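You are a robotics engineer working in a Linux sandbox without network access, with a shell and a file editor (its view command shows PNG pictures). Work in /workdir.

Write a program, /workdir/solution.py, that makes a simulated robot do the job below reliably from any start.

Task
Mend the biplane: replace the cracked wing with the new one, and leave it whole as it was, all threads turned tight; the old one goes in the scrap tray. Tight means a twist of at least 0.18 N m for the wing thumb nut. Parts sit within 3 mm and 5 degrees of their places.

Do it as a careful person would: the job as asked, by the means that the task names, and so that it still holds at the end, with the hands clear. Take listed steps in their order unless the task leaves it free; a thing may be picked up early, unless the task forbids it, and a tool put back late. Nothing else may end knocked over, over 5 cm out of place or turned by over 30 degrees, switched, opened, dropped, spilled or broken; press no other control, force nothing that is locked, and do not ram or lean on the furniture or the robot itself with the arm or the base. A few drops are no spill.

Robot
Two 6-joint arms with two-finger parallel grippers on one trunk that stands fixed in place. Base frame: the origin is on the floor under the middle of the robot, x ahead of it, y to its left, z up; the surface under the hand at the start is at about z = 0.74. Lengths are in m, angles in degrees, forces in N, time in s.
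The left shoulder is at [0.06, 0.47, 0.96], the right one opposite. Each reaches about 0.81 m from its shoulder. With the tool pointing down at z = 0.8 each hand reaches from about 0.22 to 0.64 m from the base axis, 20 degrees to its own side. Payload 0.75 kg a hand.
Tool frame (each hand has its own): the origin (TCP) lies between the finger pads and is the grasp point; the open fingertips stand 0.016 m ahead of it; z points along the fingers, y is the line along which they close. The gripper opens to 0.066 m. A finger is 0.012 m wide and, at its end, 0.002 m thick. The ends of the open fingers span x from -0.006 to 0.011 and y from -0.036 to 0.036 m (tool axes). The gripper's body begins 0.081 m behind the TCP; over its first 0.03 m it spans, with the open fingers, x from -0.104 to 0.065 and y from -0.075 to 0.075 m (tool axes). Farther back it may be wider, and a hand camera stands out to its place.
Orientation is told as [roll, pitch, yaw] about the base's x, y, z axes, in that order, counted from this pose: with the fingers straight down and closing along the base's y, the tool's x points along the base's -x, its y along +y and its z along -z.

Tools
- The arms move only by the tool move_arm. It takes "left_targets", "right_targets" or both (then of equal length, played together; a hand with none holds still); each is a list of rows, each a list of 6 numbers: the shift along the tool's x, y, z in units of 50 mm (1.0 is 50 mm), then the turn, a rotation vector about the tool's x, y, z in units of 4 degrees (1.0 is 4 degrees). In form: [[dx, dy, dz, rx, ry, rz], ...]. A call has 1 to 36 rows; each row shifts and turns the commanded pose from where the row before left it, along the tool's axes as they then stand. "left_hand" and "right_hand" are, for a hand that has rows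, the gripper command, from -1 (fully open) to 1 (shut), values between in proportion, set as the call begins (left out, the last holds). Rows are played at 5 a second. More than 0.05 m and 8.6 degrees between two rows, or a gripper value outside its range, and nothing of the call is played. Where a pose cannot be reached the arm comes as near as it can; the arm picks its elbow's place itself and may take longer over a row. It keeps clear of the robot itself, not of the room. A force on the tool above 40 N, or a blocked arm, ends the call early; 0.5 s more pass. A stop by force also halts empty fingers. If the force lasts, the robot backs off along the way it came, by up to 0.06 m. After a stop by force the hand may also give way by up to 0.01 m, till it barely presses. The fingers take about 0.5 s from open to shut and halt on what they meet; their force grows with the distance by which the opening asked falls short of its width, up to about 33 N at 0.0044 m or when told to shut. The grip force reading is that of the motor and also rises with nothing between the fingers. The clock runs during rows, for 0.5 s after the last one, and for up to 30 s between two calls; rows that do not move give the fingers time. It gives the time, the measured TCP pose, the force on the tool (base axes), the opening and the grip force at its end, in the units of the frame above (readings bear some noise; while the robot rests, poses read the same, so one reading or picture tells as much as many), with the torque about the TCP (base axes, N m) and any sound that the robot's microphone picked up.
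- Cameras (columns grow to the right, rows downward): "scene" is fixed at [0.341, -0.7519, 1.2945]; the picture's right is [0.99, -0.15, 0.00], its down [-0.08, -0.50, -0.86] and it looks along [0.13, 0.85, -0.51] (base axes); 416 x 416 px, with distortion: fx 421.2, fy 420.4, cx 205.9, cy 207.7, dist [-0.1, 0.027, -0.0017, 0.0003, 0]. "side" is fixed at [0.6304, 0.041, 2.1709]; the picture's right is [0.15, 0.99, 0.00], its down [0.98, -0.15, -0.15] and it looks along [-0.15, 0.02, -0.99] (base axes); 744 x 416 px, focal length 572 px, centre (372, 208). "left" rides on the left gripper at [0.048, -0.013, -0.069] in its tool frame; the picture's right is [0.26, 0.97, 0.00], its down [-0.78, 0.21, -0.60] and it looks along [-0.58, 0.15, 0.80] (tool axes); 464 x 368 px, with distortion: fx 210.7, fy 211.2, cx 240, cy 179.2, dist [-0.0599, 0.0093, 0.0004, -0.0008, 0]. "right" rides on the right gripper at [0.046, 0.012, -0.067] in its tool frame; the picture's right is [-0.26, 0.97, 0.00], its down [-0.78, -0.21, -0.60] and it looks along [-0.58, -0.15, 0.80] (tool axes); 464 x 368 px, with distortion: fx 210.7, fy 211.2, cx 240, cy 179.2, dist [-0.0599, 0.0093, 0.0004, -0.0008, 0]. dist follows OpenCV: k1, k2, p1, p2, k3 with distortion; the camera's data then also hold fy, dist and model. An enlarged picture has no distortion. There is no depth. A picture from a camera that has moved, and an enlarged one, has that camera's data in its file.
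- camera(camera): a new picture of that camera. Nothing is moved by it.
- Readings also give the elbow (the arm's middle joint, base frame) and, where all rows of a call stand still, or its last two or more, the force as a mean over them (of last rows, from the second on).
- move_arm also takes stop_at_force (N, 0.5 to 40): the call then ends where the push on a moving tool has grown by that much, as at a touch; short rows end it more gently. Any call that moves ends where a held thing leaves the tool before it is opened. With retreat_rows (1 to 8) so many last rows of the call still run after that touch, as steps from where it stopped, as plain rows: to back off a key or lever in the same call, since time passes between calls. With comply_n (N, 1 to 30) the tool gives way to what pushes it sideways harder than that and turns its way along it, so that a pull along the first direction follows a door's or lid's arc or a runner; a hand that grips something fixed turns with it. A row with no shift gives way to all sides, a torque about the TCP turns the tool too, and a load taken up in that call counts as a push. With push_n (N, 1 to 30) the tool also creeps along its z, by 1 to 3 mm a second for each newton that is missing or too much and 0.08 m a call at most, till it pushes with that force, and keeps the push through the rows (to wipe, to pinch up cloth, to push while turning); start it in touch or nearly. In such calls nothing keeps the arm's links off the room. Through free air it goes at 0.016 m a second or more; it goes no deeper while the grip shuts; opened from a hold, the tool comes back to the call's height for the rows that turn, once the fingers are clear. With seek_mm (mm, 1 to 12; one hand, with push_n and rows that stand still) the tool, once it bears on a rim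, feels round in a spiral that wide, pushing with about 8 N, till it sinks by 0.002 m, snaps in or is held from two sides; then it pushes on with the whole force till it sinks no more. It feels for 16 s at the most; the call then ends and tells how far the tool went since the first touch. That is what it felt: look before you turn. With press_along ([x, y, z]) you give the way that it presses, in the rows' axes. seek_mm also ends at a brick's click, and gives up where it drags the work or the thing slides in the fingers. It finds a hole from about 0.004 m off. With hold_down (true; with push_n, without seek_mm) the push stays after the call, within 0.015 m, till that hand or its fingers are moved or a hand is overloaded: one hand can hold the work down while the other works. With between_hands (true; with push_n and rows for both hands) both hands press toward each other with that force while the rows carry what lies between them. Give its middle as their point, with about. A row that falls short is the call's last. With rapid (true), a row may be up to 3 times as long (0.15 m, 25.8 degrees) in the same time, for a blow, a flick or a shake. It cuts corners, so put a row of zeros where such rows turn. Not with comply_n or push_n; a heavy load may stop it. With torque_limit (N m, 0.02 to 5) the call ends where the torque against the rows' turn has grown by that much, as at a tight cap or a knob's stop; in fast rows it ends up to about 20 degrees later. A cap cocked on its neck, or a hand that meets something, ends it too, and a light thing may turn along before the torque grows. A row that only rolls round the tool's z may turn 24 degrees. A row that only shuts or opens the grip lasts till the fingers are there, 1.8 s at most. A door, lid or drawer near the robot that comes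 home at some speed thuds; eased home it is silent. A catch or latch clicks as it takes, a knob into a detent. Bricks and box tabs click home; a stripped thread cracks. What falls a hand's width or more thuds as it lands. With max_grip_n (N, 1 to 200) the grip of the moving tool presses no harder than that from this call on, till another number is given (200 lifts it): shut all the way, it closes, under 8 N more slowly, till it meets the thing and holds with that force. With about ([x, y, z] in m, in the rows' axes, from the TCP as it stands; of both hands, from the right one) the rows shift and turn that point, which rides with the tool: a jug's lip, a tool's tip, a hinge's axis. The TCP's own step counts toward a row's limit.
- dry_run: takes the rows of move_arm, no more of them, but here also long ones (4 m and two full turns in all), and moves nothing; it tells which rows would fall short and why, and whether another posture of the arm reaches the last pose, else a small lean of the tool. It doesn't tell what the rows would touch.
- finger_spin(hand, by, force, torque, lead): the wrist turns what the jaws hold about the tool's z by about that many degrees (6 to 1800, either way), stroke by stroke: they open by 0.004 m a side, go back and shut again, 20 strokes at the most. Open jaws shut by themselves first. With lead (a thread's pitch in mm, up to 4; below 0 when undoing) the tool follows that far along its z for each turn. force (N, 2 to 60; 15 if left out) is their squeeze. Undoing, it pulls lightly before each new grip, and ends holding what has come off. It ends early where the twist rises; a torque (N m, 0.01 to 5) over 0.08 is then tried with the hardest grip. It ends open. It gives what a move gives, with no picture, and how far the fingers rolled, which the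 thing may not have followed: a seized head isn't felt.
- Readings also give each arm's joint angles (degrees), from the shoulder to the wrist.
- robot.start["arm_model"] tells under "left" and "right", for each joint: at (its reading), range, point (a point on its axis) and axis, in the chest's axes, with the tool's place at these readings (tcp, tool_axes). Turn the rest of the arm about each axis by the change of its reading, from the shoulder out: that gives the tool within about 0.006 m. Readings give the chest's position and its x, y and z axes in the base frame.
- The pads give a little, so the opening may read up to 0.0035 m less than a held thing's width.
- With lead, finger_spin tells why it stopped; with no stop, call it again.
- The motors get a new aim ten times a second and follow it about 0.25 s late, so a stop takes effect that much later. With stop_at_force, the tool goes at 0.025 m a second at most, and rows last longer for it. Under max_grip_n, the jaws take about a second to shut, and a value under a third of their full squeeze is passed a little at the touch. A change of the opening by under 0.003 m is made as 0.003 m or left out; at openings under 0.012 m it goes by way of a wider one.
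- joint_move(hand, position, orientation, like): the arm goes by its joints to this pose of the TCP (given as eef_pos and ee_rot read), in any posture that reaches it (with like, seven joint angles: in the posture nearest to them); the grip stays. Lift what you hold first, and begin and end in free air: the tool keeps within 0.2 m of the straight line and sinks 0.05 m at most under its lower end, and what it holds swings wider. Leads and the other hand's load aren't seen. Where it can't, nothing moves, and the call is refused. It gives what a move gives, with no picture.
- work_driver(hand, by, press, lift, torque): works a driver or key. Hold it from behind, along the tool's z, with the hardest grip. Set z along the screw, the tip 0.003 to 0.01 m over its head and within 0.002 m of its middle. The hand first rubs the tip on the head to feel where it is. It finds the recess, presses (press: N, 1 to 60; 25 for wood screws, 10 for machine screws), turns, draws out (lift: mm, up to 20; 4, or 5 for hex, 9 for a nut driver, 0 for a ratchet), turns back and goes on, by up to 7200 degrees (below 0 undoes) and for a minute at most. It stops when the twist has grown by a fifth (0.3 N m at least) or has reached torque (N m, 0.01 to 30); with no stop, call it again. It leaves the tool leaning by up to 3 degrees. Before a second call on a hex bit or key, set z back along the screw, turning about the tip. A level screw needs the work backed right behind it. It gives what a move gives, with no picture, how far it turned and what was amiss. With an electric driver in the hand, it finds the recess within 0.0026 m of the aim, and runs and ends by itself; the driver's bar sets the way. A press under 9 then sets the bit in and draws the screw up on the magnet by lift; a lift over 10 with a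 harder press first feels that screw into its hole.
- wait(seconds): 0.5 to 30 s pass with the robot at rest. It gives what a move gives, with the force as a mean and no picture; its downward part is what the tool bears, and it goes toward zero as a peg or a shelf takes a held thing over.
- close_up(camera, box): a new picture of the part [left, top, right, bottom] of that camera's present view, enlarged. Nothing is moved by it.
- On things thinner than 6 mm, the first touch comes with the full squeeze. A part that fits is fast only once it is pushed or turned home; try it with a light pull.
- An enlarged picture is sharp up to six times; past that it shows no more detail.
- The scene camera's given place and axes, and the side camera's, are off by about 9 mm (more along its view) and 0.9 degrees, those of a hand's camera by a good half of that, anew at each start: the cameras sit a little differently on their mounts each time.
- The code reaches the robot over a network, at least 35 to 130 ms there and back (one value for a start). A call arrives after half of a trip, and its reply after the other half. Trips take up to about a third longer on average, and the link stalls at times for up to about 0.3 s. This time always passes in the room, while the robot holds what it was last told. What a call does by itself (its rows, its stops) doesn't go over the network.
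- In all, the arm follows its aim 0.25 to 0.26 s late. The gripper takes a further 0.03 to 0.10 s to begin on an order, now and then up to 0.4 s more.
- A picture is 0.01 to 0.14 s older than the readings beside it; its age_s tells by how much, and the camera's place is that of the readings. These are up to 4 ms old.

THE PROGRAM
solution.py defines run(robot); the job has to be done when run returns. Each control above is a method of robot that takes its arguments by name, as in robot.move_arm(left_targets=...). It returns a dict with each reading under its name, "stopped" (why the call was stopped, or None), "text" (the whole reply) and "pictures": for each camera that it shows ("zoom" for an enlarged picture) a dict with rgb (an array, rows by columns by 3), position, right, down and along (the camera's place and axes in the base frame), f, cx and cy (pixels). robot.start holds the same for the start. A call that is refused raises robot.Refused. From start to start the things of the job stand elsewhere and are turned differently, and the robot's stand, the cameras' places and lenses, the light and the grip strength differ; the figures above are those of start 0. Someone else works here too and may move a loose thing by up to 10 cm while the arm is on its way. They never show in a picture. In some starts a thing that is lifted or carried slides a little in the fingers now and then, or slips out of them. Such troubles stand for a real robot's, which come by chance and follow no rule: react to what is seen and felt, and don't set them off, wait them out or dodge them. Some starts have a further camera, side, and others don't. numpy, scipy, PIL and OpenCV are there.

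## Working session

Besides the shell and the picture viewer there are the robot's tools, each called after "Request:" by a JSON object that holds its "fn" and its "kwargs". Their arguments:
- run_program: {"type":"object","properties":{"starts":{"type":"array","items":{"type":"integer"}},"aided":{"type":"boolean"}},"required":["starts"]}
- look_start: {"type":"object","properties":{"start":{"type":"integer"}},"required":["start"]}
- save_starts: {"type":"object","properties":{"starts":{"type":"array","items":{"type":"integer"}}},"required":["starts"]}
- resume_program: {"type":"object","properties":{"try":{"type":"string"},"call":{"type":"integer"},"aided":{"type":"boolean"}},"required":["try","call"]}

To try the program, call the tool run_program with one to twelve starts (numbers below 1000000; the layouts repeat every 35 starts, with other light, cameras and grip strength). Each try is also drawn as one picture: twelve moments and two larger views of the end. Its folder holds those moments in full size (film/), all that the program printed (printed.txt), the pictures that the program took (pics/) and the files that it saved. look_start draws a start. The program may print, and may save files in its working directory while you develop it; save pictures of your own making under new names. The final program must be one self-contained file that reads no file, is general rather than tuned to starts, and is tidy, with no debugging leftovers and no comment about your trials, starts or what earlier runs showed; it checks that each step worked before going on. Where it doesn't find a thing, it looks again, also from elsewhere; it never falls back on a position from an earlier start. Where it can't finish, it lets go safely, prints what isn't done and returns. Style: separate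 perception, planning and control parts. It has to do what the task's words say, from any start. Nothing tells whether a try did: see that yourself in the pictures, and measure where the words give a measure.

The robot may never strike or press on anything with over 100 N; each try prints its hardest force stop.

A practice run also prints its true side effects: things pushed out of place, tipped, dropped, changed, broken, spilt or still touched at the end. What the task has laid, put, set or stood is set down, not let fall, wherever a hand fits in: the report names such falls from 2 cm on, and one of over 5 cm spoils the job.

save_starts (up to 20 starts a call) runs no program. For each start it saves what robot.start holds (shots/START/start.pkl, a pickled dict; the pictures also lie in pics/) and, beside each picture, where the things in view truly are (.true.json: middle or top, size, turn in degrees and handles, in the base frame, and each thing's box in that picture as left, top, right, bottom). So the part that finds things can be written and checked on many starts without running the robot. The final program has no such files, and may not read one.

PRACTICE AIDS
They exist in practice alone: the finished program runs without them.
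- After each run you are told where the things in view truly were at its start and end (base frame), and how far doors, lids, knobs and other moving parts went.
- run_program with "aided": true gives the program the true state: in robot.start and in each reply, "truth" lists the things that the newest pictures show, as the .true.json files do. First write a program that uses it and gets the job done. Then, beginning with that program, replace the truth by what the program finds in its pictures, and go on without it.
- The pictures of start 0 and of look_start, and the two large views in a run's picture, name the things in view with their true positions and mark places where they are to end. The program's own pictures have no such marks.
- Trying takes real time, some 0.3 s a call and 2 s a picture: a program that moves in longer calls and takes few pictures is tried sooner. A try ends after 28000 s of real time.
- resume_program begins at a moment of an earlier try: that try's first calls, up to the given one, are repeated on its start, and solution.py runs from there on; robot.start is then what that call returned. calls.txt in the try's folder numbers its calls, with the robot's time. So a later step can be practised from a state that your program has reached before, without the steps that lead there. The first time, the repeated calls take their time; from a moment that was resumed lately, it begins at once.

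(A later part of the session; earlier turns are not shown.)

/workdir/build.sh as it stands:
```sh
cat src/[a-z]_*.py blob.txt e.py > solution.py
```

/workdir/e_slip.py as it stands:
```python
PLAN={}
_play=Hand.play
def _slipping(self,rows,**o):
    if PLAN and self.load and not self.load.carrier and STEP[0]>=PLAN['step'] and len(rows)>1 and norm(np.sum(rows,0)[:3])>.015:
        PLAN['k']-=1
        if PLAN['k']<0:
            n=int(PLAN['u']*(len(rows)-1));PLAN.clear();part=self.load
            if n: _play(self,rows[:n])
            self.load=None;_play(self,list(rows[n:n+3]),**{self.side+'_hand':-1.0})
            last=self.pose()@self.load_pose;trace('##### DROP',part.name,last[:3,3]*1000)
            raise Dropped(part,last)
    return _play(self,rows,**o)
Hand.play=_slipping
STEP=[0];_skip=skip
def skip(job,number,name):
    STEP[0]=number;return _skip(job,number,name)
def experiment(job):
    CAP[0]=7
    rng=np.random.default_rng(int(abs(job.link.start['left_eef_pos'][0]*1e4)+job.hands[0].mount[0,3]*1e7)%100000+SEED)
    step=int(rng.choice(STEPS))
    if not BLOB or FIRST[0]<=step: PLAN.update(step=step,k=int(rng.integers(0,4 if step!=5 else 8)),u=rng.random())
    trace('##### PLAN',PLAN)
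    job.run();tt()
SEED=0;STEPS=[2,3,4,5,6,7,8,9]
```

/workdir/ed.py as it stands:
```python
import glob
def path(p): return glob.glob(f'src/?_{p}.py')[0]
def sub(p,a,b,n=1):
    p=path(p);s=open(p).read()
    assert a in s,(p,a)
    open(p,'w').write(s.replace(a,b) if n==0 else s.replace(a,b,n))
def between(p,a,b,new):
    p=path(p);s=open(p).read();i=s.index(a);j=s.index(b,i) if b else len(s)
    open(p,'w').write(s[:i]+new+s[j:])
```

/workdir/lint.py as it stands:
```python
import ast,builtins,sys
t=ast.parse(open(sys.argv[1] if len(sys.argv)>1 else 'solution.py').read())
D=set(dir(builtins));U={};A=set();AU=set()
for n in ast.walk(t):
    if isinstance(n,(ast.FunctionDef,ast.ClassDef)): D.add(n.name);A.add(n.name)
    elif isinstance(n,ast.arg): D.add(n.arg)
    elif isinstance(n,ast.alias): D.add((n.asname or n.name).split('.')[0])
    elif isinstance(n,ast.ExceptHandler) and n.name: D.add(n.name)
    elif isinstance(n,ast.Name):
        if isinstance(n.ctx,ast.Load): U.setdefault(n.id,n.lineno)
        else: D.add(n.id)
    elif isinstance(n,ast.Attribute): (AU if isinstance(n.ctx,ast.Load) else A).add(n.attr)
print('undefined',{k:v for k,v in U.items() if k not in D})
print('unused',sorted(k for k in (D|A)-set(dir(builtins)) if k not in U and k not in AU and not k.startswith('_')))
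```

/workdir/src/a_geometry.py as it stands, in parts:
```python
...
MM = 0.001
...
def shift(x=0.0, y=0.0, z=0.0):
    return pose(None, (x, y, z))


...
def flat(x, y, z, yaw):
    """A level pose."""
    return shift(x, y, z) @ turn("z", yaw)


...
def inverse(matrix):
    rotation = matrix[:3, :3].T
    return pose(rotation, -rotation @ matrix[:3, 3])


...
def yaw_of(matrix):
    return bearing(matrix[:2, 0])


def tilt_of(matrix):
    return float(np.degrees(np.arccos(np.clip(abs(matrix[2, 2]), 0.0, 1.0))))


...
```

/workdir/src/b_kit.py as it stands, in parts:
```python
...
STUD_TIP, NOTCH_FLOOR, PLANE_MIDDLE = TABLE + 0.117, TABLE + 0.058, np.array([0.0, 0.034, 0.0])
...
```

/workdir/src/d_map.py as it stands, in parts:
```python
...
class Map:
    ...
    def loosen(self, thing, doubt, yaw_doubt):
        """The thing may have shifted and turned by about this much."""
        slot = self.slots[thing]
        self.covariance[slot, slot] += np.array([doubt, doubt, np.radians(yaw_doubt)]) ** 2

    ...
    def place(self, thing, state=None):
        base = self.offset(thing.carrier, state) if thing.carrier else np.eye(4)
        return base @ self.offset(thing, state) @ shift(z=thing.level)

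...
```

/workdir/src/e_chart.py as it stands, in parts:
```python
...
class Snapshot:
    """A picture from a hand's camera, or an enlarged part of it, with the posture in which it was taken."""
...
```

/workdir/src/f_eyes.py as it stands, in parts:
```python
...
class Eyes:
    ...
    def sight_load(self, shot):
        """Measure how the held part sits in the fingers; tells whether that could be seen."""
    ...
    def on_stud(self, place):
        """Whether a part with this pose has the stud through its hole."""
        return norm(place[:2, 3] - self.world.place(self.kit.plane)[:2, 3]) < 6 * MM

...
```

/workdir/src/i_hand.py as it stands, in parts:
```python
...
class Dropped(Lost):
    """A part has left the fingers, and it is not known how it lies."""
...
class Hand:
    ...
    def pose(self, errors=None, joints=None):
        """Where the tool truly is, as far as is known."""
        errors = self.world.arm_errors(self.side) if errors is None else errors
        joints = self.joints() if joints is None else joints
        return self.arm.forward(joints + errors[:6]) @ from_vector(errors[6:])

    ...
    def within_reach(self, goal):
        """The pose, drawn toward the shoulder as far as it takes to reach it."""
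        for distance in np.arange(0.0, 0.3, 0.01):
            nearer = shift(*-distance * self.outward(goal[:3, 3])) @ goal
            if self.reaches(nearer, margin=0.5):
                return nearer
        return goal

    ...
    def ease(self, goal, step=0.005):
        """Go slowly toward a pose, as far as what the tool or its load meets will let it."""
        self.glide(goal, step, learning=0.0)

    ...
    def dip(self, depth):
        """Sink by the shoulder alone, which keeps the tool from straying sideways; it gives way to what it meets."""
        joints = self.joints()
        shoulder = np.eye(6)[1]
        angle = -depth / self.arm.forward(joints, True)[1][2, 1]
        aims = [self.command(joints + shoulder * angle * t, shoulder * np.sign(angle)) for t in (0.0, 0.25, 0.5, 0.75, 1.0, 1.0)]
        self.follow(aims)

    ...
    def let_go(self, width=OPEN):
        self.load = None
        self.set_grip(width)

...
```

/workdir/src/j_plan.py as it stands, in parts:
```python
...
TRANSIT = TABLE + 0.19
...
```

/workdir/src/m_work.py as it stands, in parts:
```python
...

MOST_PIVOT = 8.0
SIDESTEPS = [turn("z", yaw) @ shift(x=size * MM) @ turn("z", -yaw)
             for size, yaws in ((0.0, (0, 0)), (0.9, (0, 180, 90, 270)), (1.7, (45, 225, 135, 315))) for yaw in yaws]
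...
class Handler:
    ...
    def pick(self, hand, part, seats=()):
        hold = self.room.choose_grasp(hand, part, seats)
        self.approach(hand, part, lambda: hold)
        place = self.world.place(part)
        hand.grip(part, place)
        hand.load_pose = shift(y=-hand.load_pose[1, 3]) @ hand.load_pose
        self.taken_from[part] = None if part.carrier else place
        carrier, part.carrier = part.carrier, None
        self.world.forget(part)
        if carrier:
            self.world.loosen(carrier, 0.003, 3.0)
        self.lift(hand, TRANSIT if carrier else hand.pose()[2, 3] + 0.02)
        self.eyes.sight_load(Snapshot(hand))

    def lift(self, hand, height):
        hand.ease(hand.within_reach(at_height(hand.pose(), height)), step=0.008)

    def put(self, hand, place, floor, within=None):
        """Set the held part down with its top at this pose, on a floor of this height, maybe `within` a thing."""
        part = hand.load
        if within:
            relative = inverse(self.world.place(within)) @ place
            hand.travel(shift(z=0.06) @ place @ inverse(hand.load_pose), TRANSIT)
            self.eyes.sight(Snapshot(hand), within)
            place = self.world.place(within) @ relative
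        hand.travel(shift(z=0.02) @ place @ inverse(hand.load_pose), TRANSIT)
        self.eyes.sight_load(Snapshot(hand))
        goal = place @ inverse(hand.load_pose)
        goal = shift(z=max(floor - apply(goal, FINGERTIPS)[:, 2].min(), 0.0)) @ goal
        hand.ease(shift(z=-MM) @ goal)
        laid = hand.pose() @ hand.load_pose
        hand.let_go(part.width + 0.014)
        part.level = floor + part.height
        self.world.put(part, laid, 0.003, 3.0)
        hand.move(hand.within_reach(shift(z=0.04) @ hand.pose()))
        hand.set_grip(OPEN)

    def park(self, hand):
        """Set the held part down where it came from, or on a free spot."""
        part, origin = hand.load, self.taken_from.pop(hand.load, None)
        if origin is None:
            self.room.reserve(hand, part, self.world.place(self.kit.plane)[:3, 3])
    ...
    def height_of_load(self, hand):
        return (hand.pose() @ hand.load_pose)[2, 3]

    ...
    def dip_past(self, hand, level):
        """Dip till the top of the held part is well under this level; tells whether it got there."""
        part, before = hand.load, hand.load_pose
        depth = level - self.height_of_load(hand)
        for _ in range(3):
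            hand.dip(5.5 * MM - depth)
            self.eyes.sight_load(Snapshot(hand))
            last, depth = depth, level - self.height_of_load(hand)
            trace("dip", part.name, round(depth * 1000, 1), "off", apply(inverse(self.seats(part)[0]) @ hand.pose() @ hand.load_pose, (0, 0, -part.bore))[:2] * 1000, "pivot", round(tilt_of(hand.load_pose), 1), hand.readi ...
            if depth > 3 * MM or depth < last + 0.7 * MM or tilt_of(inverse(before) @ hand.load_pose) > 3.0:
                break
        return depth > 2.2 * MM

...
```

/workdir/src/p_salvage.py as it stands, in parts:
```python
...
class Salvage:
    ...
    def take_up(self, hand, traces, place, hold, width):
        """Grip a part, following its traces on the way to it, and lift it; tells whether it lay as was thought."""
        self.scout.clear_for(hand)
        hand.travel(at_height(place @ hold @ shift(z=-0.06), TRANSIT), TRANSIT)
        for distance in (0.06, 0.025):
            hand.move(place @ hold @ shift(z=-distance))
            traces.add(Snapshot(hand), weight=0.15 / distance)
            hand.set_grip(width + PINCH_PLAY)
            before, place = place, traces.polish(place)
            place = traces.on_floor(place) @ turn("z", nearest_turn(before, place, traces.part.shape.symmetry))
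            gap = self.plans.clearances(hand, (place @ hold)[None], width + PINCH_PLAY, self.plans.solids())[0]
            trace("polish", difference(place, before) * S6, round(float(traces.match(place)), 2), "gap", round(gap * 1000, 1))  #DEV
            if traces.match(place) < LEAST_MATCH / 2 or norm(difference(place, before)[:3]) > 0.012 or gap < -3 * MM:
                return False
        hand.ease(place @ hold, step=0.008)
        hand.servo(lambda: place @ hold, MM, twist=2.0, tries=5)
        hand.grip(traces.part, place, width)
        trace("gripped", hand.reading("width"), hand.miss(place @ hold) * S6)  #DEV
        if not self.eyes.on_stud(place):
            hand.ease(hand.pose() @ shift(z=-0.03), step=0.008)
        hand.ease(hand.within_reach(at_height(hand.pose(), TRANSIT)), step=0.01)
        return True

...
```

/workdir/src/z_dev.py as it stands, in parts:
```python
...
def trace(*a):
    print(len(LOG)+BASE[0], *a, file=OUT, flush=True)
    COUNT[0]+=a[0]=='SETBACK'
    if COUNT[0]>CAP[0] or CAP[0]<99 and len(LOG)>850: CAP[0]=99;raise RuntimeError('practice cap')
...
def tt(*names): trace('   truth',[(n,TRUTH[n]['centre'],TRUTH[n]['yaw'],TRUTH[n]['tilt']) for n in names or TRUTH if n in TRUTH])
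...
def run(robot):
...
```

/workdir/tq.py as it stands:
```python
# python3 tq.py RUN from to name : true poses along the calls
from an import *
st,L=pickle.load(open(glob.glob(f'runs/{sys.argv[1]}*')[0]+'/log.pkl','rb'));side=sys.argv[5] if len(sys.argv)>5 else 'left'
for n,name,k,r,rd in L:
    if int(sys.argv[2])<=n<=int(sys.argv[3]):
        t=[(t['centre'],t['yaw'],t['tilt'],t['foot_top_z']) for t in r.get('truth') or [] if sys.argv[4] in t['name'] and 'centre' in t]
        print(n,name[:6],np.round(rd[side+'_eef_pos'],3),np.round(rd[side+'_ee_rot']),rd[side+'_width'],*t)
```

```bash
cd /workdir; grep -n -B8 -A25 'load upper wing.*16.9\|load upper wing.* 16\.[0-9]' runs/035_start74/out.txt | head -70 | cut -c1-180; cat runs/035_start74/printed.txt; echo; awk '$1>=196 && $1<=212' runs/035_start69/out.txt | cut -c1-180
```

```text
121-115 update upper wing 137 0.9 [ 0.89  0.33  0.92  0.05 -0.16 -0.11] 0.4
122-115 no sight biplane 39 0.46
123-116 move left [404.83 127.43 870.  ] [-0.81 -0.57 -1.24  0.05  0.09  0.04] [3.2, -3.0, 0.1]
124-117 update upper wing 160 0.75 [-1.13 -0.06 -1.04 -0.38 -0.37  0.08] 6.4
125-117 update biplane 50 0.71 [-0.73  0.87 -2.92  0.77  1.2  -0.27] 17.2
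126-118 move left [405.66 127.22 845.  ] [-0.85  0.1  -0.93  0.04  0.12 -0.2 ] [-4.1, 3.4, -0.5]
127-118 servo 0 0 [-0.68 -0.53 -0.93] [ 0.04  0.12 -0.2 ]
128-120 move left [406.61 127.12 930.  ] [ 0.06  0.25 -0.33 -0.16 -0.15  0.17] [-2.0, 0.8, -1.5]
129:121 load upper wing 189 0.93 [ 1.65 -0.   -6.62 -0.03 16.86  0.06]
130-121 spot upper wing [548. 384. 788.] -75 0.033
131-122 move left [539.87 414.09 930.  ] [ 1.77 -1.95  0.09 -0.26 -0.14 -0.2 ] [-5.1, -0.8, -2.2]
132-123 move left [539.87 414.09 805.5 ] [ 0.88 -1.25 -1.74  0.08 -0.04  0.11] [0.4, 0.0, -0.9]
133-124 load upper wing 185 0.89 [ 0.07 -0.01 -0.16 -0.03  0.34 -0.03]
134-125 move left [539.85 414.13 784.47] [-0.75 -0.26 -1.14 -0.04  0.09 -0.03] [-7.6, 1.4, -0.4]
135-127 move left [540.8  414.19 825.71] [-1.96  0.4   0.87  0.04  0.2  -0.13] [5.1, 0.5, -1.5]
136-129 update upper wing 194 0.74 [ 0.25 -1.08  0.09 -0.1  -0.15  0.49] 0.4
137-129 ===== 4 take off the cabin t 248.0
138-130 move left [542.04 414.31 930.  ] [ 0.99  0.84  0.05 -0.03  0.07  0.23] [-0.4, 0.5, -0.2]
139-131 move left [381.43 121.25 930.  ] [ 0.27  1.37 -2.43  0.21 -0.02 -0.13] [-6.2, 7.1, -3.3]
140-132 update cracked wing 140 0.93 [-0.03  0.03  1.47  0.3   0.12 -0.52] 0.9
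141-132 update biplane 113 0.73 [-1.67  1.07 -3.95  0.83  0.84 -0.02] 13.6
142-133 move left [380.11 120.9  864.5 ] [-1.5   0.41 -0.26 -0.22  0.04 -0.15] [-2.1, 2.7, 0.0]
143-134 update cracked wing 142 0.89 [-0.66 -0.53  0.39  0.21 -0.46  0.07] 4.0
144-134 update biplane 92 0.88 [-0.15  0.09 -0.59  0.01 -0.   -0.11] 1.2
145-135 move left [381.08 121.31 839.5 ] [-0.26  1.17 -0.32  0.03  0.08  0.01] [-0.5, 0.9, -1.7]
146-136 servo 1 0 [0.16 0.7  0.6 ] [-0.04 -0.04 -0.09]
147-138 move left [380.55 120.85 930.  ] [ 0.73  0.13  0.76 -0.17 -0.07 -0.  ] [-0.1, -0.4, -1.4]
148-139 load cabin 115 0.93 [-0.53 -0.37  0.32  0.34  0.28  0.19]
149-139 spot cabin [332. 304. 776.] 15 0.035
150-140 move left [333.87 304.12 930.  ] [-3.9   0.75  0.1   0.02  0.18 -0.14] [2.5, -0.5, 0.8]
151-141 move left [333.87 304.12 794.87] [ 0.89  0.78  0.1  -0.28 -0.23 -0.09] [2.9, -0.5, -1.6]
152-142 load cabin 118 0.95 [-0.25 -0.01 -0.09 -0.15 -0.47 -0.27]
153-143 move left [333.64 304.05 773.98] [-0.21  1.47 -0.71 -0.01 -0.24  0.15] [0.3, -0.4, 3.9]
154-145 move left [333.84 302.57 814.7 ] [-1.36  2.18 -1.    0.33  0.04 -0.17] [4.4, -2.1, -0.6]
Setback: the upper wing is not where it was last seen.

196 load cracked wing 167 0.61 [ 0.05 -0.08 -0.01  0.06 -0.06 -0.18]
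197 move right [ 359.56 -126.29 1080.94] [-1.62 -0.81  2.79  0.36 -0.07 -0.09] [0.9, 0.6, -0.9]
198 handover 174 0.89 [ 0.07  0.14  0.55  0.57 -0.31 -0.4 ]
199 move right [ 359.98  -56.99 1081.68] [-0.01 -1.35  4.2   0.49 -0.43  0.04] [0.0, 0.2, -1.0]
200 handover 179 0.84 [ 1.06 -0.64  0.06 -0.19  0.23 -0.06]
201 move right [ 360.21  -16.96 1083.5 ] [-0.75 -0.04  0.59  0.25 -0.02  0.02] [4.3, 2.5, -1.5]
205 move left [ 360.     66.   1029.56] [ 0.28  0.95  1.62 -0.07 -0.08  0.1 ] [2.6, -1.3, -1.3]
206 move left [ 359.72   65.06 1070.  ] [ 0.92 -0.32  1.1  -0.1  -0.13  0.13] [-0.5, -0.7, -1.3]
207 move left [ 300.   470.2 1070. ] [ 0.47 -0.14 -3.16  0.15  0.48  0.16] [0.8, 0.3, 1.9]
208 TEXT heard: thud | stopped in row 13 (right hand): the held thing left the tool; the commanded pose is now the measured one
208 CUT heard: thud | stopped in row 13 (right hand): the held thing left the tool; the commanded pose is now the measured one
208 SETBACK the cracked wing slipped out of the fingers [ 440.49 -175.58 1059.93]
211 move right [ 440.49 -175.58 1070.  ] [-0.04 -1.52  0.5  -0.31  0.1  -0.02] [-3.7, -3.3, -4.4]
212 update biplane 86 0.79 [ 0.37  0.01  5.72 -0.77  0.29  0.92] 4.9
```

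```bash
cd /workdir; cat > tmp/e2.py <<'E'
import sys; sys.path.insert(0,'.')
from ed import *
sub('work','''MOST_PIVOT = 8.0
''','''JAM_PIVOT, MOST_PIVOT, STAGE = 3.0, 8.0, 0.02
''')
sub('work','''        if carrier:
            self.world.loosen(carrier, 0.003, 3.0)
        self.lift(hand, TRANSIT if carrier else hand.pose()[2, 3] + 0.02)
        self.eyes.sight_load(Snapshot(hand))
''','''        if carrier:
            self.draw_off(hand)
        self.lift(hand, TRANSIT if carrier else hand.pose()[2, 3] + 0.02)
        self.eyes.sight_load(Snapshot(hand))

    def turns_in_fingers(self, hand):
        """Measure the held part; tells whether something has tipped it since it was last measured."""
        before = hand.load_pose
        self.eyes.sight_load(Snapshot(hand))
        return tilt_of(inverse(before) @ hand.load_pose) > JAM_PIVOT

    def draw_off(self, hand):
        """Take the held part off the stud by stages; where it jams, go back before the plane comes along."""
        part, start = hand.load, hand.pose()
        self.world.loosen(self.kit.plane, 0.003, 3.0)
        for _ in range(4):
            for rise in np.arange(0.0, STUD_TIP + part.bore + 6 * MM - self.height_of_load(hand), STAGE):
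                hand.ease(hand.within_reach(shift(z=rise + STAGE) @ start), step=0.008)
                if self.turns_in_fingers(hand):
                    break
            else:
                return
            trace("JAM", part.name, rise)  #DEV
            hand.ease(shift(z=rise) @ start)
            self.eyes.sight_load(Snapshot(hand))
            self.world.loosen(self.kit.plane, 0.005, 8.0)
            held = hand.pose() @ hand.load_pose
            start = hand.within_reach(flat(*held[:3, 3], yaw_of(held)) @ inverse(hand.load_pose))
            hand.ease(start)
        hand.let_go()
        raise Dropped(part, held, "jams on the stud")
''')
sub('work','''        part, before = hand.load, hand.load_pose
        depth = level - self.height_of_load(hand)
        for _ in range(3):
            hand.dip(5.5 * MM - depth)
            self.eyes.sight_load(Snapshot(hand))
            last, depth''','''        part, before = hand.load, hand.load_pose
        depth = level - self.height_of_load(hand)
        for _ in range(3):
            hand.dip(5.5 * MM - depth)
            self.eyes.sight_load(Snapshot(hand))
            last, depth''')
sub('work','tilt_of(inverse(before) @ hand.load_pose) > 3.0:','tilt_of(inverse(before) @ hand.load_pose) > JAM_PIVOT:')
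sub('salvage','''        if not self.eyes.on_stud(place):
            hand.ease(hand.pose() @ shift(z=-0.03), step=0.008)
''','''        if self.eyes.on_stud(place) and place[2, 2] > 0.9:
            self.handler.draw_off(hand)
        else:
            hand.ease(hand.pose() @ shift(z=-0.03), step=0.008)
''')
E
python3 tmp/e2.py; python3 lint.py; cat blob.py e_run.py mkexp.sh; grep -n "=====" runs/043_start85/out.txt
```

```text
undefined {}
unused ['persistent_id', 'persistent_load', 'sys', 'time', 'truth']
import sys,pickle,base64,zlib,glob
f=glob.glob(f'runs/{sys.argv[1]}*/ck_{sys.argv[2]}.pkl')[0]
open('blob.txt','w').write('BLOB=%r\n'%base64.b64encode(zlib.compress(open(f,'rb').read())).decode());print(f,'call',pickle.load(open(f,'rb')))
def experiment(job):
    job.run()
# sh mkexp.sh SEED 'part:near,part:near,...' [tumble]
cp e_drop.py e.py
cat >> e.py <<EE
def experiment(job):
    rng=np.random.default_rng($1);TUMBLE[0]=${3:-1.0}
    for item in "$2".split(','):
        if not drop(job,getattr(job.kit,item.split(':')[0]),rng,item.split(':')[1]=='1'): break
EE
sh build.sh
2:0 ===== 0 find the things t 0.0
48:27 ===== 1 bring the plane within reach t 55.0
55:31 ===== 2 take off the thumb nut t 69.3
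227:196 ===== 3 take off the upper wing t 363.3
246:214 ===== 4 take off the cabin t 393.7
265:233 ===== 5 put the cracked wing in the scrap tray t 419.2
303:274 ===== 6 put on the new wing t 486.8
356:315 ===== 7 put on the cabin t 539.7
488:420 ===== 8 put on the upper wing t 719.9
529:454 ===== 9 put on and tighten the thumb nut t 759.0
609:581 ===== 10 put the plane back in its place t 946.5
```

```bash
cd /workdir; cat > tmp/e3.py <<'E'
import sys; sys.path.insert(0,'.')
from ed import *
sub('salvage','''        if self.eyes.on_stud(place) and place[2, 2] > 0.9:
            self.handler.draw_off(hand)
        else:
            hand.ease(hand.pose() @ shift(z=-0.03), step=0.008)
''','''        if not self.eyes.on_stud(place):
            hand.ease(hand.pose() @ shift(z=-0.03), step=0.008)
        elif place[2, 2] > 0.9:
            self.handler.draw_off(hand)
''')
E
python3 tmp/e3.py; cat > e.py <<'E'
def experiment(job):
    LAST[0]=5
    job.run();tt()
E
python3 blob.py 043_start85 5; sh build.sh; ls -d runs/043*85
```

```text
runs/043_start85/ck_5.pkl call (233, 5)
runs/043_start85
```

Request:
{"fn": "resume_program", "kwargs": {"try": "043_start85", "call": 233, "aided": true}}

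```text
start 85: the program ran to its end; ended at 500 s after 54 calls; force stops 0; side effects: none; picture: runs/044_start85/film.png
truly, at the start (base frame, m): biplane fuselage middle [0.461, 0.138, 0.799], turned -170.0 degrees; new wing middle [0.39, 0.402, 0.757], turned -92.0 degrees; red cabin block middle [0.456, 0.171, 0.822], turned -170.0 degrees; upper wing middle [0.456, 0.171, 0.822], turned -170.0 degrees; wing thumb nut middle [0.456, 0.171, 0.852], turned -170.0 degrees; cracked wing middle [0.456, 0.171, 0.801], turned -170.0 degrees; scrap tray top [0.5, -0.2, 0.744], turned -90.0 degrees; scrap tray middle [0.5, -0.2, 0.751], turned -90.0 degrees
truly, at the end (base frame, m): biplane fuselage middle [0.464, 0.142, 0.799], turned -167.0 degrees; new wing middle [0.39, 0.402, 0.757], turned -92.0 degrees; red cabin block middle [0.278, 0.032, 0.758], turned 165.0 degrees; upper wing middle [0.537, 0.389, 0.764], turned -105.0 degrees; wing thumb nut middle [0.46, 0.565, 0.746], turned 163.0 degrees; cracked wing middle [0.499, -0.198, 0.747], turned -90.0 degrees; scrap tray top [0.501, -0.2, 0.744], turned -90.0 degrees
```

```bash
cd /workdir; sed -n 1,32p runs/044_start85/out.txt | cut -c1-170; python3 tq.py 044_start85 240 252 'biplane fuselage'
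```

```text
233 ===== 5 put the cracked wing in the scrap tray t 419.3
234 move left [278.25  32.29 930.  ] [ 1.04 -1.39  1.9  -0.15 -0.04 -0.07] [-2.0, 3.6, -3.1]
235 move left [480.33 182.47 923.  ] [-1.39 -0.37 -0.34 -0.01 -0.06 -0.29] [1.8, -1.2, -0.1]
236 update cracked wing 147 0.94 [ 0.28  0.24  1.91  0.34  0.06 -0.03] 2.8
236 update biplane 58 0.62 [ 0.37 -0.68  2.82 -0.76 -0.34  0.37] 2.1
237 move left [479.99 183.03 828.  ] [-1.79  0.28  0.05  0.13  0.16 -0.23] [2.6, -1.6, -1.5]
238 update cracked wing 184 0.94 [-0.43  0.36 -0.22  0.05 -0.11  0.  ] 1.7
238 update biplane 44 0.74 [-0.95  0.33 -2.23  0.81  0.36 -0.44] 12.8
239 move left [480.1  182.92 803.  ] [-0.41  0.11 -0.1   0.05  0.13  0.1 ] [3.1, -1.6, 0.1]
239 servo 0 0 [-0.4  -0.14 -0.1 ] [0.05 0.13 0.1 ]
241 move left [480.61 182.71 823.3 ] [ 0.3   0.01  1.13  0.01 -0.01  0.03] [0.0, 0.1, -2.7]
242 load cracked wing 198 0.86 [-0.2   0.03  0.33 -0.06  0.   -0.05]
243 move left [480.61 182.71 843.3 ] [-0.1   0.03  1.65 -0.04 -0.14  0.17] [-5.2, 3.5, -3.5]
244 load cracked wing 210 0.91 [ 0.61  0.01 -4.85  0.13 11.97 -0.2 ]
244 JAM cracked wing 0.02
245 move left [480.61 182.71 823.3 ] [-0.99 -0.58 -0.36  0.1   0.11  0.14] [-1.1, 1.0, -0.4]
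246 load cracked wing 205 0.9 [-0.14 -0.01  0.51 -0.01 -1.47  0.01]
247 move left [481.72 183.33 818.31] [-0.77  0.36 -2.57  0.14  0.15  0.16] [-10.1, 6.8, -0.4]
248 move left [481.72 183.33 838.31] [-0.91  0.22  4.13 -0.01 -0.09 -0.08] [12.2, -7.1, -1.9]
249 load cracked wing 210 0.91 [-0.02  0.03  0.02 -0.03  0.05  0.01]
250 move left [481.72 183.33 858.31] [-0.73  0.28  2.95 -0.   -0.09  0.06] [11.5, -6.3, -1.1]
251 load cracked wing 218 0.96 [-0.03  0.01 -0.04 -0.03  0.06  0.01]
252 move left [481.72 183.33 878.31] [-0.35  0.02  1.08 -0.02  0.01  0.01] [5.7, -3.2, -0.9]
253 load cracked wing 219 0.96 [ 0.01 -0.01  0.01 -0.01  0.02  0.  ]
254 move left [482.08 183.3  930.  ] [-1.18  0.75  2.29 -0.    0.    0.02] [5.1, -3.6, -1.1]
255 load cracked wing 219 0.96 [ 0.01  0.01 -0.08 -0.1   0.1   0.01]
256 move left [ 483.25  182.56 1020.  ] [-1.61  0.34  0.09 -0.01  0.26  0.18] [-5.8, 3.1, -3.0]
257 move left [ 359.89   -6.05 1029.1 ] [ 0.02  1.47  2.42 -0.35  0.13  0.4 ] [3.6, -2.3, -1.4]
258 load cracked wing 212 0.89 [ 0.03 -0.   -0.37  0.08  0.32 -0.04]
259 move right [ 359.18 -126.33 1082.19] [ 0.63 -1.41  6.76  0.79 -0.45  0.03] [-0.5, -0.3, -2.7]
260 handover 179 0.94 [ 4.25 -8.55 -2.45 -0.01 -0.6   0.14]
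261 move right [ 368.04  -54.27 1086.86] [-0.82 -1.35  4.59  0.65  0.02  0.05] [1.8, -0.5, -2.9]
240 move_a [0.482 0.178 0.803] [-0. -2. 11.] 0.0432 ([0.463, 0.142, 0.799], -167.0, 0, [0.74, 0.857])
241 move_a [0.482 0.178 0.822] [-0. -2. 11.] 0.0432 ([0.463, 0.142, 0.799], -167.0, 0, [0.74, 0.857])
242 camera [0.482 0.178 0.822] [-0. -2. 11.] 0.0432 ([0.463, 0.142, 0.799], -167.0, 0, [0.74, 0.857])
243 move_a [0.482 0.178 0.841] [-0. -2. 11.] 0.0434 ([0.463, 0.142, 0.799], -167.0, 0, [0.74, 0.858])
244 camera [0.482 0.178 0.841] [-0. -2. 11.] 0.0434 ([0.463, 0.142, 0.799], -166.0, 0, [0.74, 0.858])
245 move_a [0.483 0.178 0.823] [-0. -2. 11.] 0.0434 ([0.464, 0.142, 0.799], -167.0, 0, [0.74, 0.857])
246 camera [0.483 0.178 0.823] [-0. -2. 11.] 0.0434 ([0.464, 0.142, 0.799], -167.0, 0, [0.74, 0.857])
247 move_a [0.484 0.179 0.82 ] [-0.  8. 11.] 0.0434 ([0.464, 0.142, 0.799], -167.0, 0, [0.74, 0.857])
248 move_a [0.484 0.179 0.833] [-0.  9. 12.] 0.0434 ([0.464, 0.142, 0.799], -167.0, 0, [0.74, 0.857])
249 camera [0.484 0.179 0.833] [-0.  9. 12.] 0.0434 ([0.464, 0.142, 0.799], -167.0, 0, [0.74, 0.857])
250 move_a [0.484 0.179 0.854] [-0.  9. 11.] 0.0434 ([0.464, 0.142, 0.799], -167.0, 0, [0.74, 0.857])
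251 camera [0.484 0.179 0.854] [-0.  9. 11.] 0.0434 ([0.464, 0.142, 0.799], -167.0, 0, [0.74, 0.857])
252 move_a [0.484 0.179 0.876] [-0.  8. 12.] 0.0434 ([0.464, 0.142, 0.799], -167.0, 0, [0.74, 0.857])
```

```bash
cd /workdir; grep -l "left the tool" runs/*/out.txt | while read f; do echo $f; grep -A1 "CUT.*left the tool" $f | grep SETBACK | cut -c1-150; done; sed -i 's/^SEED=0;STEPS=.*/SEED=1;STEPS=[2,2,3,4,5,7,7,8,9,9]/' e_slip.py; cp e_slip.py e.py; : > blob.txt; sh build.sh; tail -1 solution.py
```

```text
runs/019_start0/out.txt
runs/021_start4/out.txt
runs/023_start47/out.txt
runs/027_start49/out.txt
112 SETBACK the thumb nut slipped out of the fingers [385.96 252.93 923.52]
runs/032_start57/out.txt
158 SETBACK the cabin slipped out of the fingers [399.97  89.28 882.14]
runs/034_start62/out.txt
163 SETBACK the upper wing slipped out of the fingers [399.88  47.81 927.03]
runs/035_start69/out.txt
208 SETBACK the cracked wing slipped out of the fingers [ 440.49 -175.58 1059.93]
runs/035_start78/out.txt
326 SETBACK the thumb nut slipped out of the fingers [514.57 647.59 894.74]
runs/038_start78/out.txt
209 SETBACK the thumb nut slipped out of the fingers [516.52 649.57 771.33]
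runs/039_start78/out.txt
runs/043_start85/out.txt
105 SETBACK the thumb nut slipped out of the fingers [453.41 174.58 925.41]
SEED=1;STEPS=[2,2,3,4,5,7,7,8,9,9]
```

Request:
{"fn": "run_program", "kwargs": {"starts": [88,89,90,91,92,93,94,95,96,97], "aided": true}}

```text
start 88: the program ran to its end; ended at 771 s after 542 calls; force stops 0; side effects: none; picture: runs/045_start88/film.png
truly, at the start (base frame, m): biplane fuselage middle [0.405, 0.027, 0.799], turned -150.0 degrees; new wing middle [0.467, 0.3, 0.757], turned -55.0 degrees; red cabin block middle [0.388, 0.057, 0.822], turned -150.0 degrees; upper wing middle [0.388, 0.057, 0.822], turned -150.0 degrees; wing thumb nut middle [0.388, 0.057, 0.852], turned -150.0 degrees; cracked wing middle [0.388, 0.057, 0.801], turned -150.0 degrees; scrap tray middle [0.5, -0.25, 0.751], turned -90.0 degrees; wing rest middle [0.467, 0.3, 0.747], turned -55.0 degrees
truly, at the end (base frame, m): biplane fuselage middle [0.395, 0.04, 0.799], turned -150.0 degrees; new wing middle [0.378, 0.069, 0.801], turned 30.0 degrees; red cabin block middle [0.378, 0.069, 0.822], turned -151.0 degrees; upper wing middle [0.378, 0.069, 0.822], turned -150.0 degrees; wing thumb nut middle [0.379, 0.069, 0.852], turned -30.0 degrees; cracked wing middle [0.5, -0.246, 0.747], turned -90.0 degrees; scrap tray top [0.501, -0.25, 0.744], turned -90.0 degrees; wing rest middle [0.466, 0.3, 0.747], turned -56.0 degrees; scrap tray middle [0.501, -0.25, 0.751], turned -90.0 degrees
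Setback: the thumb nut slipped out of the fingers.

start 89: the program ran to its end; ended at 1004 s after 600 calls; force stops 0; side effects: none; picture: runs/045_start89/film.png
truly, at the start (base frame, m): biplane fuselage middle [0.397, 0.021, 0.799], turned -172.0 degrees; new wing middle [0.391, 0.318, 0.757], turned -85.0 degrees; red cabin block middle [0.393, 0.055, 0.822], turned -172.0 degrees; upper wing middle [0.393, 0.055, 0.822], turned -172.0 degrees; wing thumb nut middle [0.393, 0.055, 0.852], turned -172.0 degrees; cracked wing middle [0.393, 0.055, 0.801], turned -172.0 degrees; scrap tray top [0.5, -0.25, 0.744], turned -90.0 degrees; scrap tray middle [0.5, -0.25, 0.751], turned -90.0 degrees
truly, at the end (base frame, m): biplane fuselage middle [0.386, 0.037, 0.799], turned -179.0 degrees; new wing middle [0.385, 0.071, 0.801], turned -179.0 degrees; red cabin block middle [0.385, 0.071, 0.822], turned -180.0 degrees; upper wing middle [0.385, 0.071, 0.822], turned -180.0 degrees; wing thumb nut middle [0.385, 0.071, 0.852], turned -149.0 degrees; cracked wing middle [0.502, -0.251, 0.747], turned 89.0 degrees; scrap tray top [0.5, -0.25, 0.744], turned -90.0 degrees; wing rest middle [0.393, 0.319, 0.747], turned -83.0 degrees; scrap tray middle [0.5, -0.25, 0.751], turned -90.0 degrees
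Setback: the upper wing slipped out of the fingers.
Setback: the upper wing may not sit on its seat.

start 90: the program ran to its end; ended at 758 s after 499 calls; force stops 0; side effects: none; picture: runs/045_start90/film.png
truly, at the start (base frame, m): biplane fuselage middle [0.504, 0.065, 0.799], turned 165.0 degrees; new wing middle [0.387, 0.359, 0.757], turned -106.0 degrees; red cabin block middle [0.513, 0.098, 0.822], turned 165.0 degrees; upper wing middle [0.513, 0.098, 0.822], turned 165.0 degrees; wing thumb nut middle [0.513, 0.098, 0.852], turned 165.0 degrees; cracked wing middle [0.513, 0.098, 0.801], turned 165.0 degrees; scrap tray top [0.5, -0.25, 0.744], turned -90.0 degrees; wing rest middle [0.387, 0.359, 0.747], turned -106.0 degrees; scrap tray middle [0.5, -0.25, 0.751], turned -90.0 degrees
truly, at the end (base frame, m): biplane fuselage middle [0.506, 0.063, 0.799], turned 164.0 degrees; new wing middle [0.516, 0.096, 0.801], turned 164.0 degrees; red cabin block middle [0.516, 0.096, 0.822], turned 165.0 degrees; upper wing middle [0.516, 0.096, 0.822], turned 164.0 degrees; wing thumb nut middle [0.515, 0.096, 0.852], turned -43.0 degrees; cracked wing middle [0.501, -0.249, 0.747], turned 90.0 degrees; scrap tray top [0.5, -0.25, 0.744], turned -90.0 degrees; wing rest middle [0.389, 0.359, 0.747], turned -105.0 degrees; scrap tray middle [0.5, -0.25, 0.751], turned -90.0 degrees
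Setback: the cabin slipped out of the fingers.

start 91: the program ran to its end; ended at 724 s after 472 calls; force stops 0; side effects: none; picture: runs/045_start91/film.png
truly, at the start (base frame, m): biplane fuselage middle [0.398, 0.103, 0.799], turned 176.0 degrees; new wing middle [0.49, 0.397, 0.757], turned -56.0 degrees; red cabin block middle [0.4, 0.137, 0.822], turned 176.0 degrees; upper wing middle [0.4, 0.137, 0.822], turned 176.0 degrees; wing thumb nut middle [0.4, 0.137, 0.852], turned 176.0 degrees; cracked wing middle [0.4, 0.137, 0.801], turned 176.0 degrees; scrap tray top [0.55, -0.2, 0.744], turned -90.0 degrees; scrap tray middle [0.55, -0.2, 0.751], turned -90.0 degrees; leaflet middle [0.709, 0.218, 0.873], turned -85.0 degrees
truly, at the end (base frame, m): biplane fuselage middle [0.396, 0.111, 0.799], turned 176.0 degrees; new wing middle [0.398, 0.145, 0.801], turned 176.0 degrees; red cabin block middle [0.398, 0.145, 0.822], turned 175.0 degrees; upper wing middle [0.398, 0.145, 0.822], turned 176.0 degrees; wing thumb nut middle [0.398, 0.145, 0.852], turned -65.0 degrees; cracked wing middle [0.551, -0.196, 0.747], turned -90.0 degrees; scrap tray top [0.55, -0.2, 0.744], turned -90.0 degrees; wing rest middle [0.489, 0.396, 0.747], turned -55.0 degrees
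Setback: the thumb nut slipped out of the fingers.
Setback: the cabin is not where it was last seen.

start 92: the program ran to its end; ended at 717 s after 466 calls; force stops 0; side effects: none; picture: runs/045_start92/film.png
truly, at the start (base frame, m): biplane fuselage middle [0.384, 0.06, 0.799], turned 151.0 degrees; new wing middle [0.396, 0.314, 0.757], turned -78.0 degrees; red cabin block middle [0.4, 0.089, 0.822], turned 151.0 degrees; upper wing middle [0.4, 0.089, 0.822], turned 151.0 degrees; wing thumb nut middle [0.4, 0.089, 0.852], turned 151.0 degrees; cracked wing middle [0.4, 0.089, 0.801], turned 151.0 degrees; scrap tray top [0.5, -0.25, 0.744], turned -90.0 degrees; wing rest middle [0.396, 0.314, 0.747], turned -78.0 degrees; leaflet middle [0.657, 0.141, 0.873], turned -95.0 degrees; scrap tray middle [0.5, -0.25, 0.751], turned -90.0 degrees
truly, at the end (base frame, m): biplane fuselage middle [0.379, 0.065, 0.799], turned 148.0 degrees; new wing middle [0.397, 0.093, 0.801], turned 148.0 degrees; red cabin block middle [0.397, 0.093, 0.822], turned 148.0 degrees; upper wing middle [0.397, 0.093, 0.822], turned 148.0 degrees; wing thumb nut middle [0.397, 0.093, 0.852], turned -32.0 degrees; cracked wing middle [0.504, -0.25, 0.747], turned 90.0 degrees; scrap tray top [0.502, -0.25, 0.744], turned -90.0 degrees; wing rest middle [0.398, 0.315, 0.747], turned -77.0 degrees; scrap tray middle [0.502, -0.25, 0.751], turned -90.0 degrees
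Setback: the cabin slipped out of the fingers.

start 93: the program ran to its end; ended at 1516 s after 757 calls; force stops 0; side effects: none; picture: runs/045_start93/film.png
truly, at the start (base frame, m): biplane fuselage middle [0.404, 0.014, 0.799], turned 177.0 degrees; new wing middle [0.445, 0.267, 0.757], turned -121.0 degrees; red cabin block middle [0.406, 0.047, 0.822], turned 177.0 degrees; upper wing middle [0.406, 0.047, 0.822], turned 177.0 degrees; wing thumb nut middle [0.406, 0.047, 0.852], turned 177.0 degrees; cracked wing middle [0.406, 0.047, 0.801], turned 177.0 degrees; scrap tray top [0.5, -0.3, 0.744], turned -90.0 degrees; scrap tray middle [0.5, -0.3, 0.751], turned -90.0 degrees; leaflet middle [0.739, -0.056, 0.873], turned -91.0 degrees
truly, at the end (base frame, m): biplane fuselage middle [0.4, 0.022, 0.799], turned 177.0 degrees; new wing middle [0.402, 0.056, 0.801], turned -3.0 degrees; red cabin block middle [0.402, 0.056, 0.822], turned 176.0 degrees; upper wing middle [0.402, 0.056, 0.822], turned 177.0 degrees; wing thumb nut middle [0.402, 0.056, 0.852], turned 29.0 degrees; cracked wing middle [0.501, -0.3, 0.747], turned 90.0 degrees; scrap tray top [0.5, -0.3, 0.744], turned -90.0 degrees; wing rest middle [0.446, 0.267, 0.747], turned -121.0 degrees; scrap tray middle [0.5, -0.3, 0.751], turned -90.0 degrees
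Setback: the upper wing slipped out of the fingers.
Setback: the fingers did not close on the upper wing.
Setback: the fingers did not close on the upper wing.
Setback: the fingers did not close on the upper wing.
Setback: the fingers did not close on the upper wing.
Setback: the upper wing cannot be set upright.

start 94: the program ran to its end; ended at 804 s after 403 calls; force stops 0; side effects: none; picture: runs/045_start94/film.png
truly, at the start (base frame, m): biplane fuselage middle [0.398, -0.008, 0.799], turned 172.0 degrees; new wing middle [0.407, 0.283, 0.757], turned -78.0 degrees; red cabin block middle [0.402, 0.025, 0.822], turned 172.0 degrees; upper wing middle [0.402, 0.025, 0.822], turned 172.0 degrees; wing thumb nut middle [0.402, 0.025, 0.852], turned 172.0 degrees; cracked wing middle [0.402, 0.025, 0.801], turned 172.0 degrees; scrap tray top [0.5, -0.3, 0.744], turned -90.0 degrees; wing rest middle [0.407, 0.283, 0.747], turned -78.0 degrees; scrap tray middle [0.5, -0.3, 0.751], turned -90.0 degrees; leaflet middle [0.706, -0.038, 0.873], turned -84.0 degrees
truly, at the end (base frame, m): biplane fuselage middle [0.389, 0.01, 0.799], turned 173.0 degrees; new wing middle [0.407, 0.283, 0.757], turned -78.0 degrees; red cabin block middle [0.316, 0.218, 0.758], turned -164.0 degrees; upper wing middle [0.524, 0.34, 0.764], turned -74.0 degrees; wing thumb nut middle [0.382, 0.483, 0.746], turned 61.0 degrees; cracked wing middle [0.586, 0.584, 0.743], turned -31.0 degrees; scrap tray top [0.5, -0.3, 0.744], turned -90.0 degrees; wing rest middle [0.407, 0.283, 0.747], turned -78.0 degrees; scrap tray middle [0.5, -0.3, 0.751], turned -90.0 degrees
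Setback: the cracked wing slipped out of the fingers.
Setback: the cracked wing lies where the hands cannot get at it.
Setback: the cracked wing lies where the hands cannot get at it.
Setback: the cracked wing lies where the hands cannot get at it.
Setback: the cracked wing lies where the hands cannot get at it.
Setback: the cracked wing cannot be set upright.
Setback: the cracked wing lies where the hands cannot get at it.
Setback: the cracked wing lies where the hands cannot get at it.
EXC RuntimeError: practice cap

start 95: the program ran to its end; ended at 766 s after 479 calls; force stops 0; side effects: none; picture: runs/045_start95/film.png
truly, at the start (base frame, m): biplane fuselage middle [0.42, 0.134, 0.799], turned 178.0 degrees; new wing middle [0.445, 0.379, 0.757], turned -79.0 degrees; red cabin block middle [0.421, 0.168, 0.822], turned 178.0 degrees; upper wing middle [0.421, 0.168, 0.822], turned 178.0 degrees; wing thumb nut middle [0.421, 0.168, 0.852], turned 178.0 degrees; cracked wing middle [0.421, 0.168, 0.801], turned 178.0 degrees; scrap tray top [0.45, -0.2, 0.744], turned -90.0 degrees; scrap tray middle [0.45, -0.2, 0.751], turned -90.0 degrees; wing rest middle [0.445, 0.379, 0.747], turned -79.0 degrees; leaflet middle [0.661, 0.193, 0.873], turned -85.0 degrees
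truly, at the end (base frame, m): biplane fuselage middle [0.415, 0.138, 0.799], turned 174.0 degrees; new wing middle [0.419, 0.172, 0.801], turned -6.0 degrees; red cabin block middle [0.419, 0.172, 0.822], turned 174.0 degrees; upper wing middle [0.419, 0.172, 0.822], turned 174.0 degrees; wing thumb nut middle [0.419, 0.172, 0.852], turned -35.0 degrees; cracked wing middle [0.447, -0.197, 0.747], turned 90.0 degrees; scrap tray top [0.446, -0.2, 0.744], turned -90.0 degrees; wing rest middle [0.444, 0.378, 0.747], turned -78.0 degrees
Setback: the biplane is nowhere to be seen.
Setback: the cabin slipped out of the fingers.

start 96: the program ran to its end; ended at 735 s after 496 calls; force stops 0; side effects: none; picture: runs/045_start96/film.png
truly, at the start (base frame, m): biplane fuselage middle [0.373, 0.017, 0.799], turned 143.0 degrees; new wing middle [0.51, 0.256, 0.757], turned -67.0 degrees; red cabin block middle [0.393, 0.044, 0.822], turned 143.0 degrees; upper wing middle [0.393, 0.044, 0.822], turned 143.0 degrees; wing thumb nut middle [0.393, 0.044, 0.852], turned 143.0 degrees; cracked wing middle [0.393, 0.044, 0.801], turned 143.0 degrees; scrap tray top [0.5, -0.25, 0.744], turned -90.0 degrees; wing rest middle [0.51, 0.256, 0.747], turned -67.0 degrees; scrap tray middle [0.5, -0.25, 0.751], turned -90.0 degrees; leaflet middle [0.709, 0.039, 0.873], turned -97.0 degrees
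truly, at the end (base frame, m): biplane fuselage middle [0.368, 0.029, 0.799], turned 139.0 degrees; new wing middle [0.391, 0.055, 0.801], turned -41.0 degrees; red cabin block middle [0.391, 0.054, 0.822], turned 139.0 degrees; upper wing middle [0.391, 0.054, 0.822], turned 139.0 degrees; wing thumb nut middle [0.39, 0.054, 0.852], turned -161.0 degrees; cracked wing middle [0.501, -0.249, 0.747], turned 90.0 degrees; scrap tray top [0.5, -0.25, 0.744], turned -90.0 degrees; scrap tray middle [0.5, -0.25, 0.751], turned -90.0 degrees; wing rest middle [0.511, 0.256, 0.747], turned -67.0 degrees
Setback: the thumb nut slipped out of the fingers.

start 97: the program ran to its end; ended at 1030 s after 626 calls; force stops 0; side effects: none; picture: runs/045_start97/film.png
truly, at the start (base frame, m): biplane fuselage middle [0.442, -0.02, 0.799], turned -154.0 degrees; new wing middle [0.337, 0.234, 0.757], turned -126.0 degrees; red cabin block middle [0.427, 0.011, 0.822], turned -154.0 degrees; upper wing middle [0.427, 0.011, 0.822], turned -154.0 degrees; wing thumb nut middle [0.427, 0.011, 0.852], turned -154.0 degrees; cracked wing middle [0.427, 0.011, 0.801], turned -154.0 degrees; scrap tray top [0.45, -0.3, 0.744], turned -90.0 degrees; wing rest middle [0.337, 0.234, 0.747], turned -126.0 degrees; scrap tray middle [0.45, -0.3, 0.751], turned -90.0 degrees
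truly, at the end (base frame, m): biplane fuselage middle [0.44, -0.017, 0.799], turned -154.0 degrees; new wing middle [0.426, 0.013, 0.801], turned 26.0 degrees; red cabin block middle [0.426, 0.013, 0.822], turned -155.0 degrees; upper wing middle [0.425, 0.013, 0.822], turned -154.0 degrees; wing thumb nut middle [0.426, 0.013, 0.852], turned 114.0 degrees; cracked wing middle [0.451, -0.298, 0.747], turned 90.0 degrees; scrap tray top [0.449, -0.3, 0.744], turned -90.0 degrees; scrap tray middle [0.449, -0.3, 0.751], turned -90.0 degrees; wing rest middle [0.337, 0.234, 0.747], turned -126.0 degrees
Setback: the cracked wing slipped out of the fingers.
```

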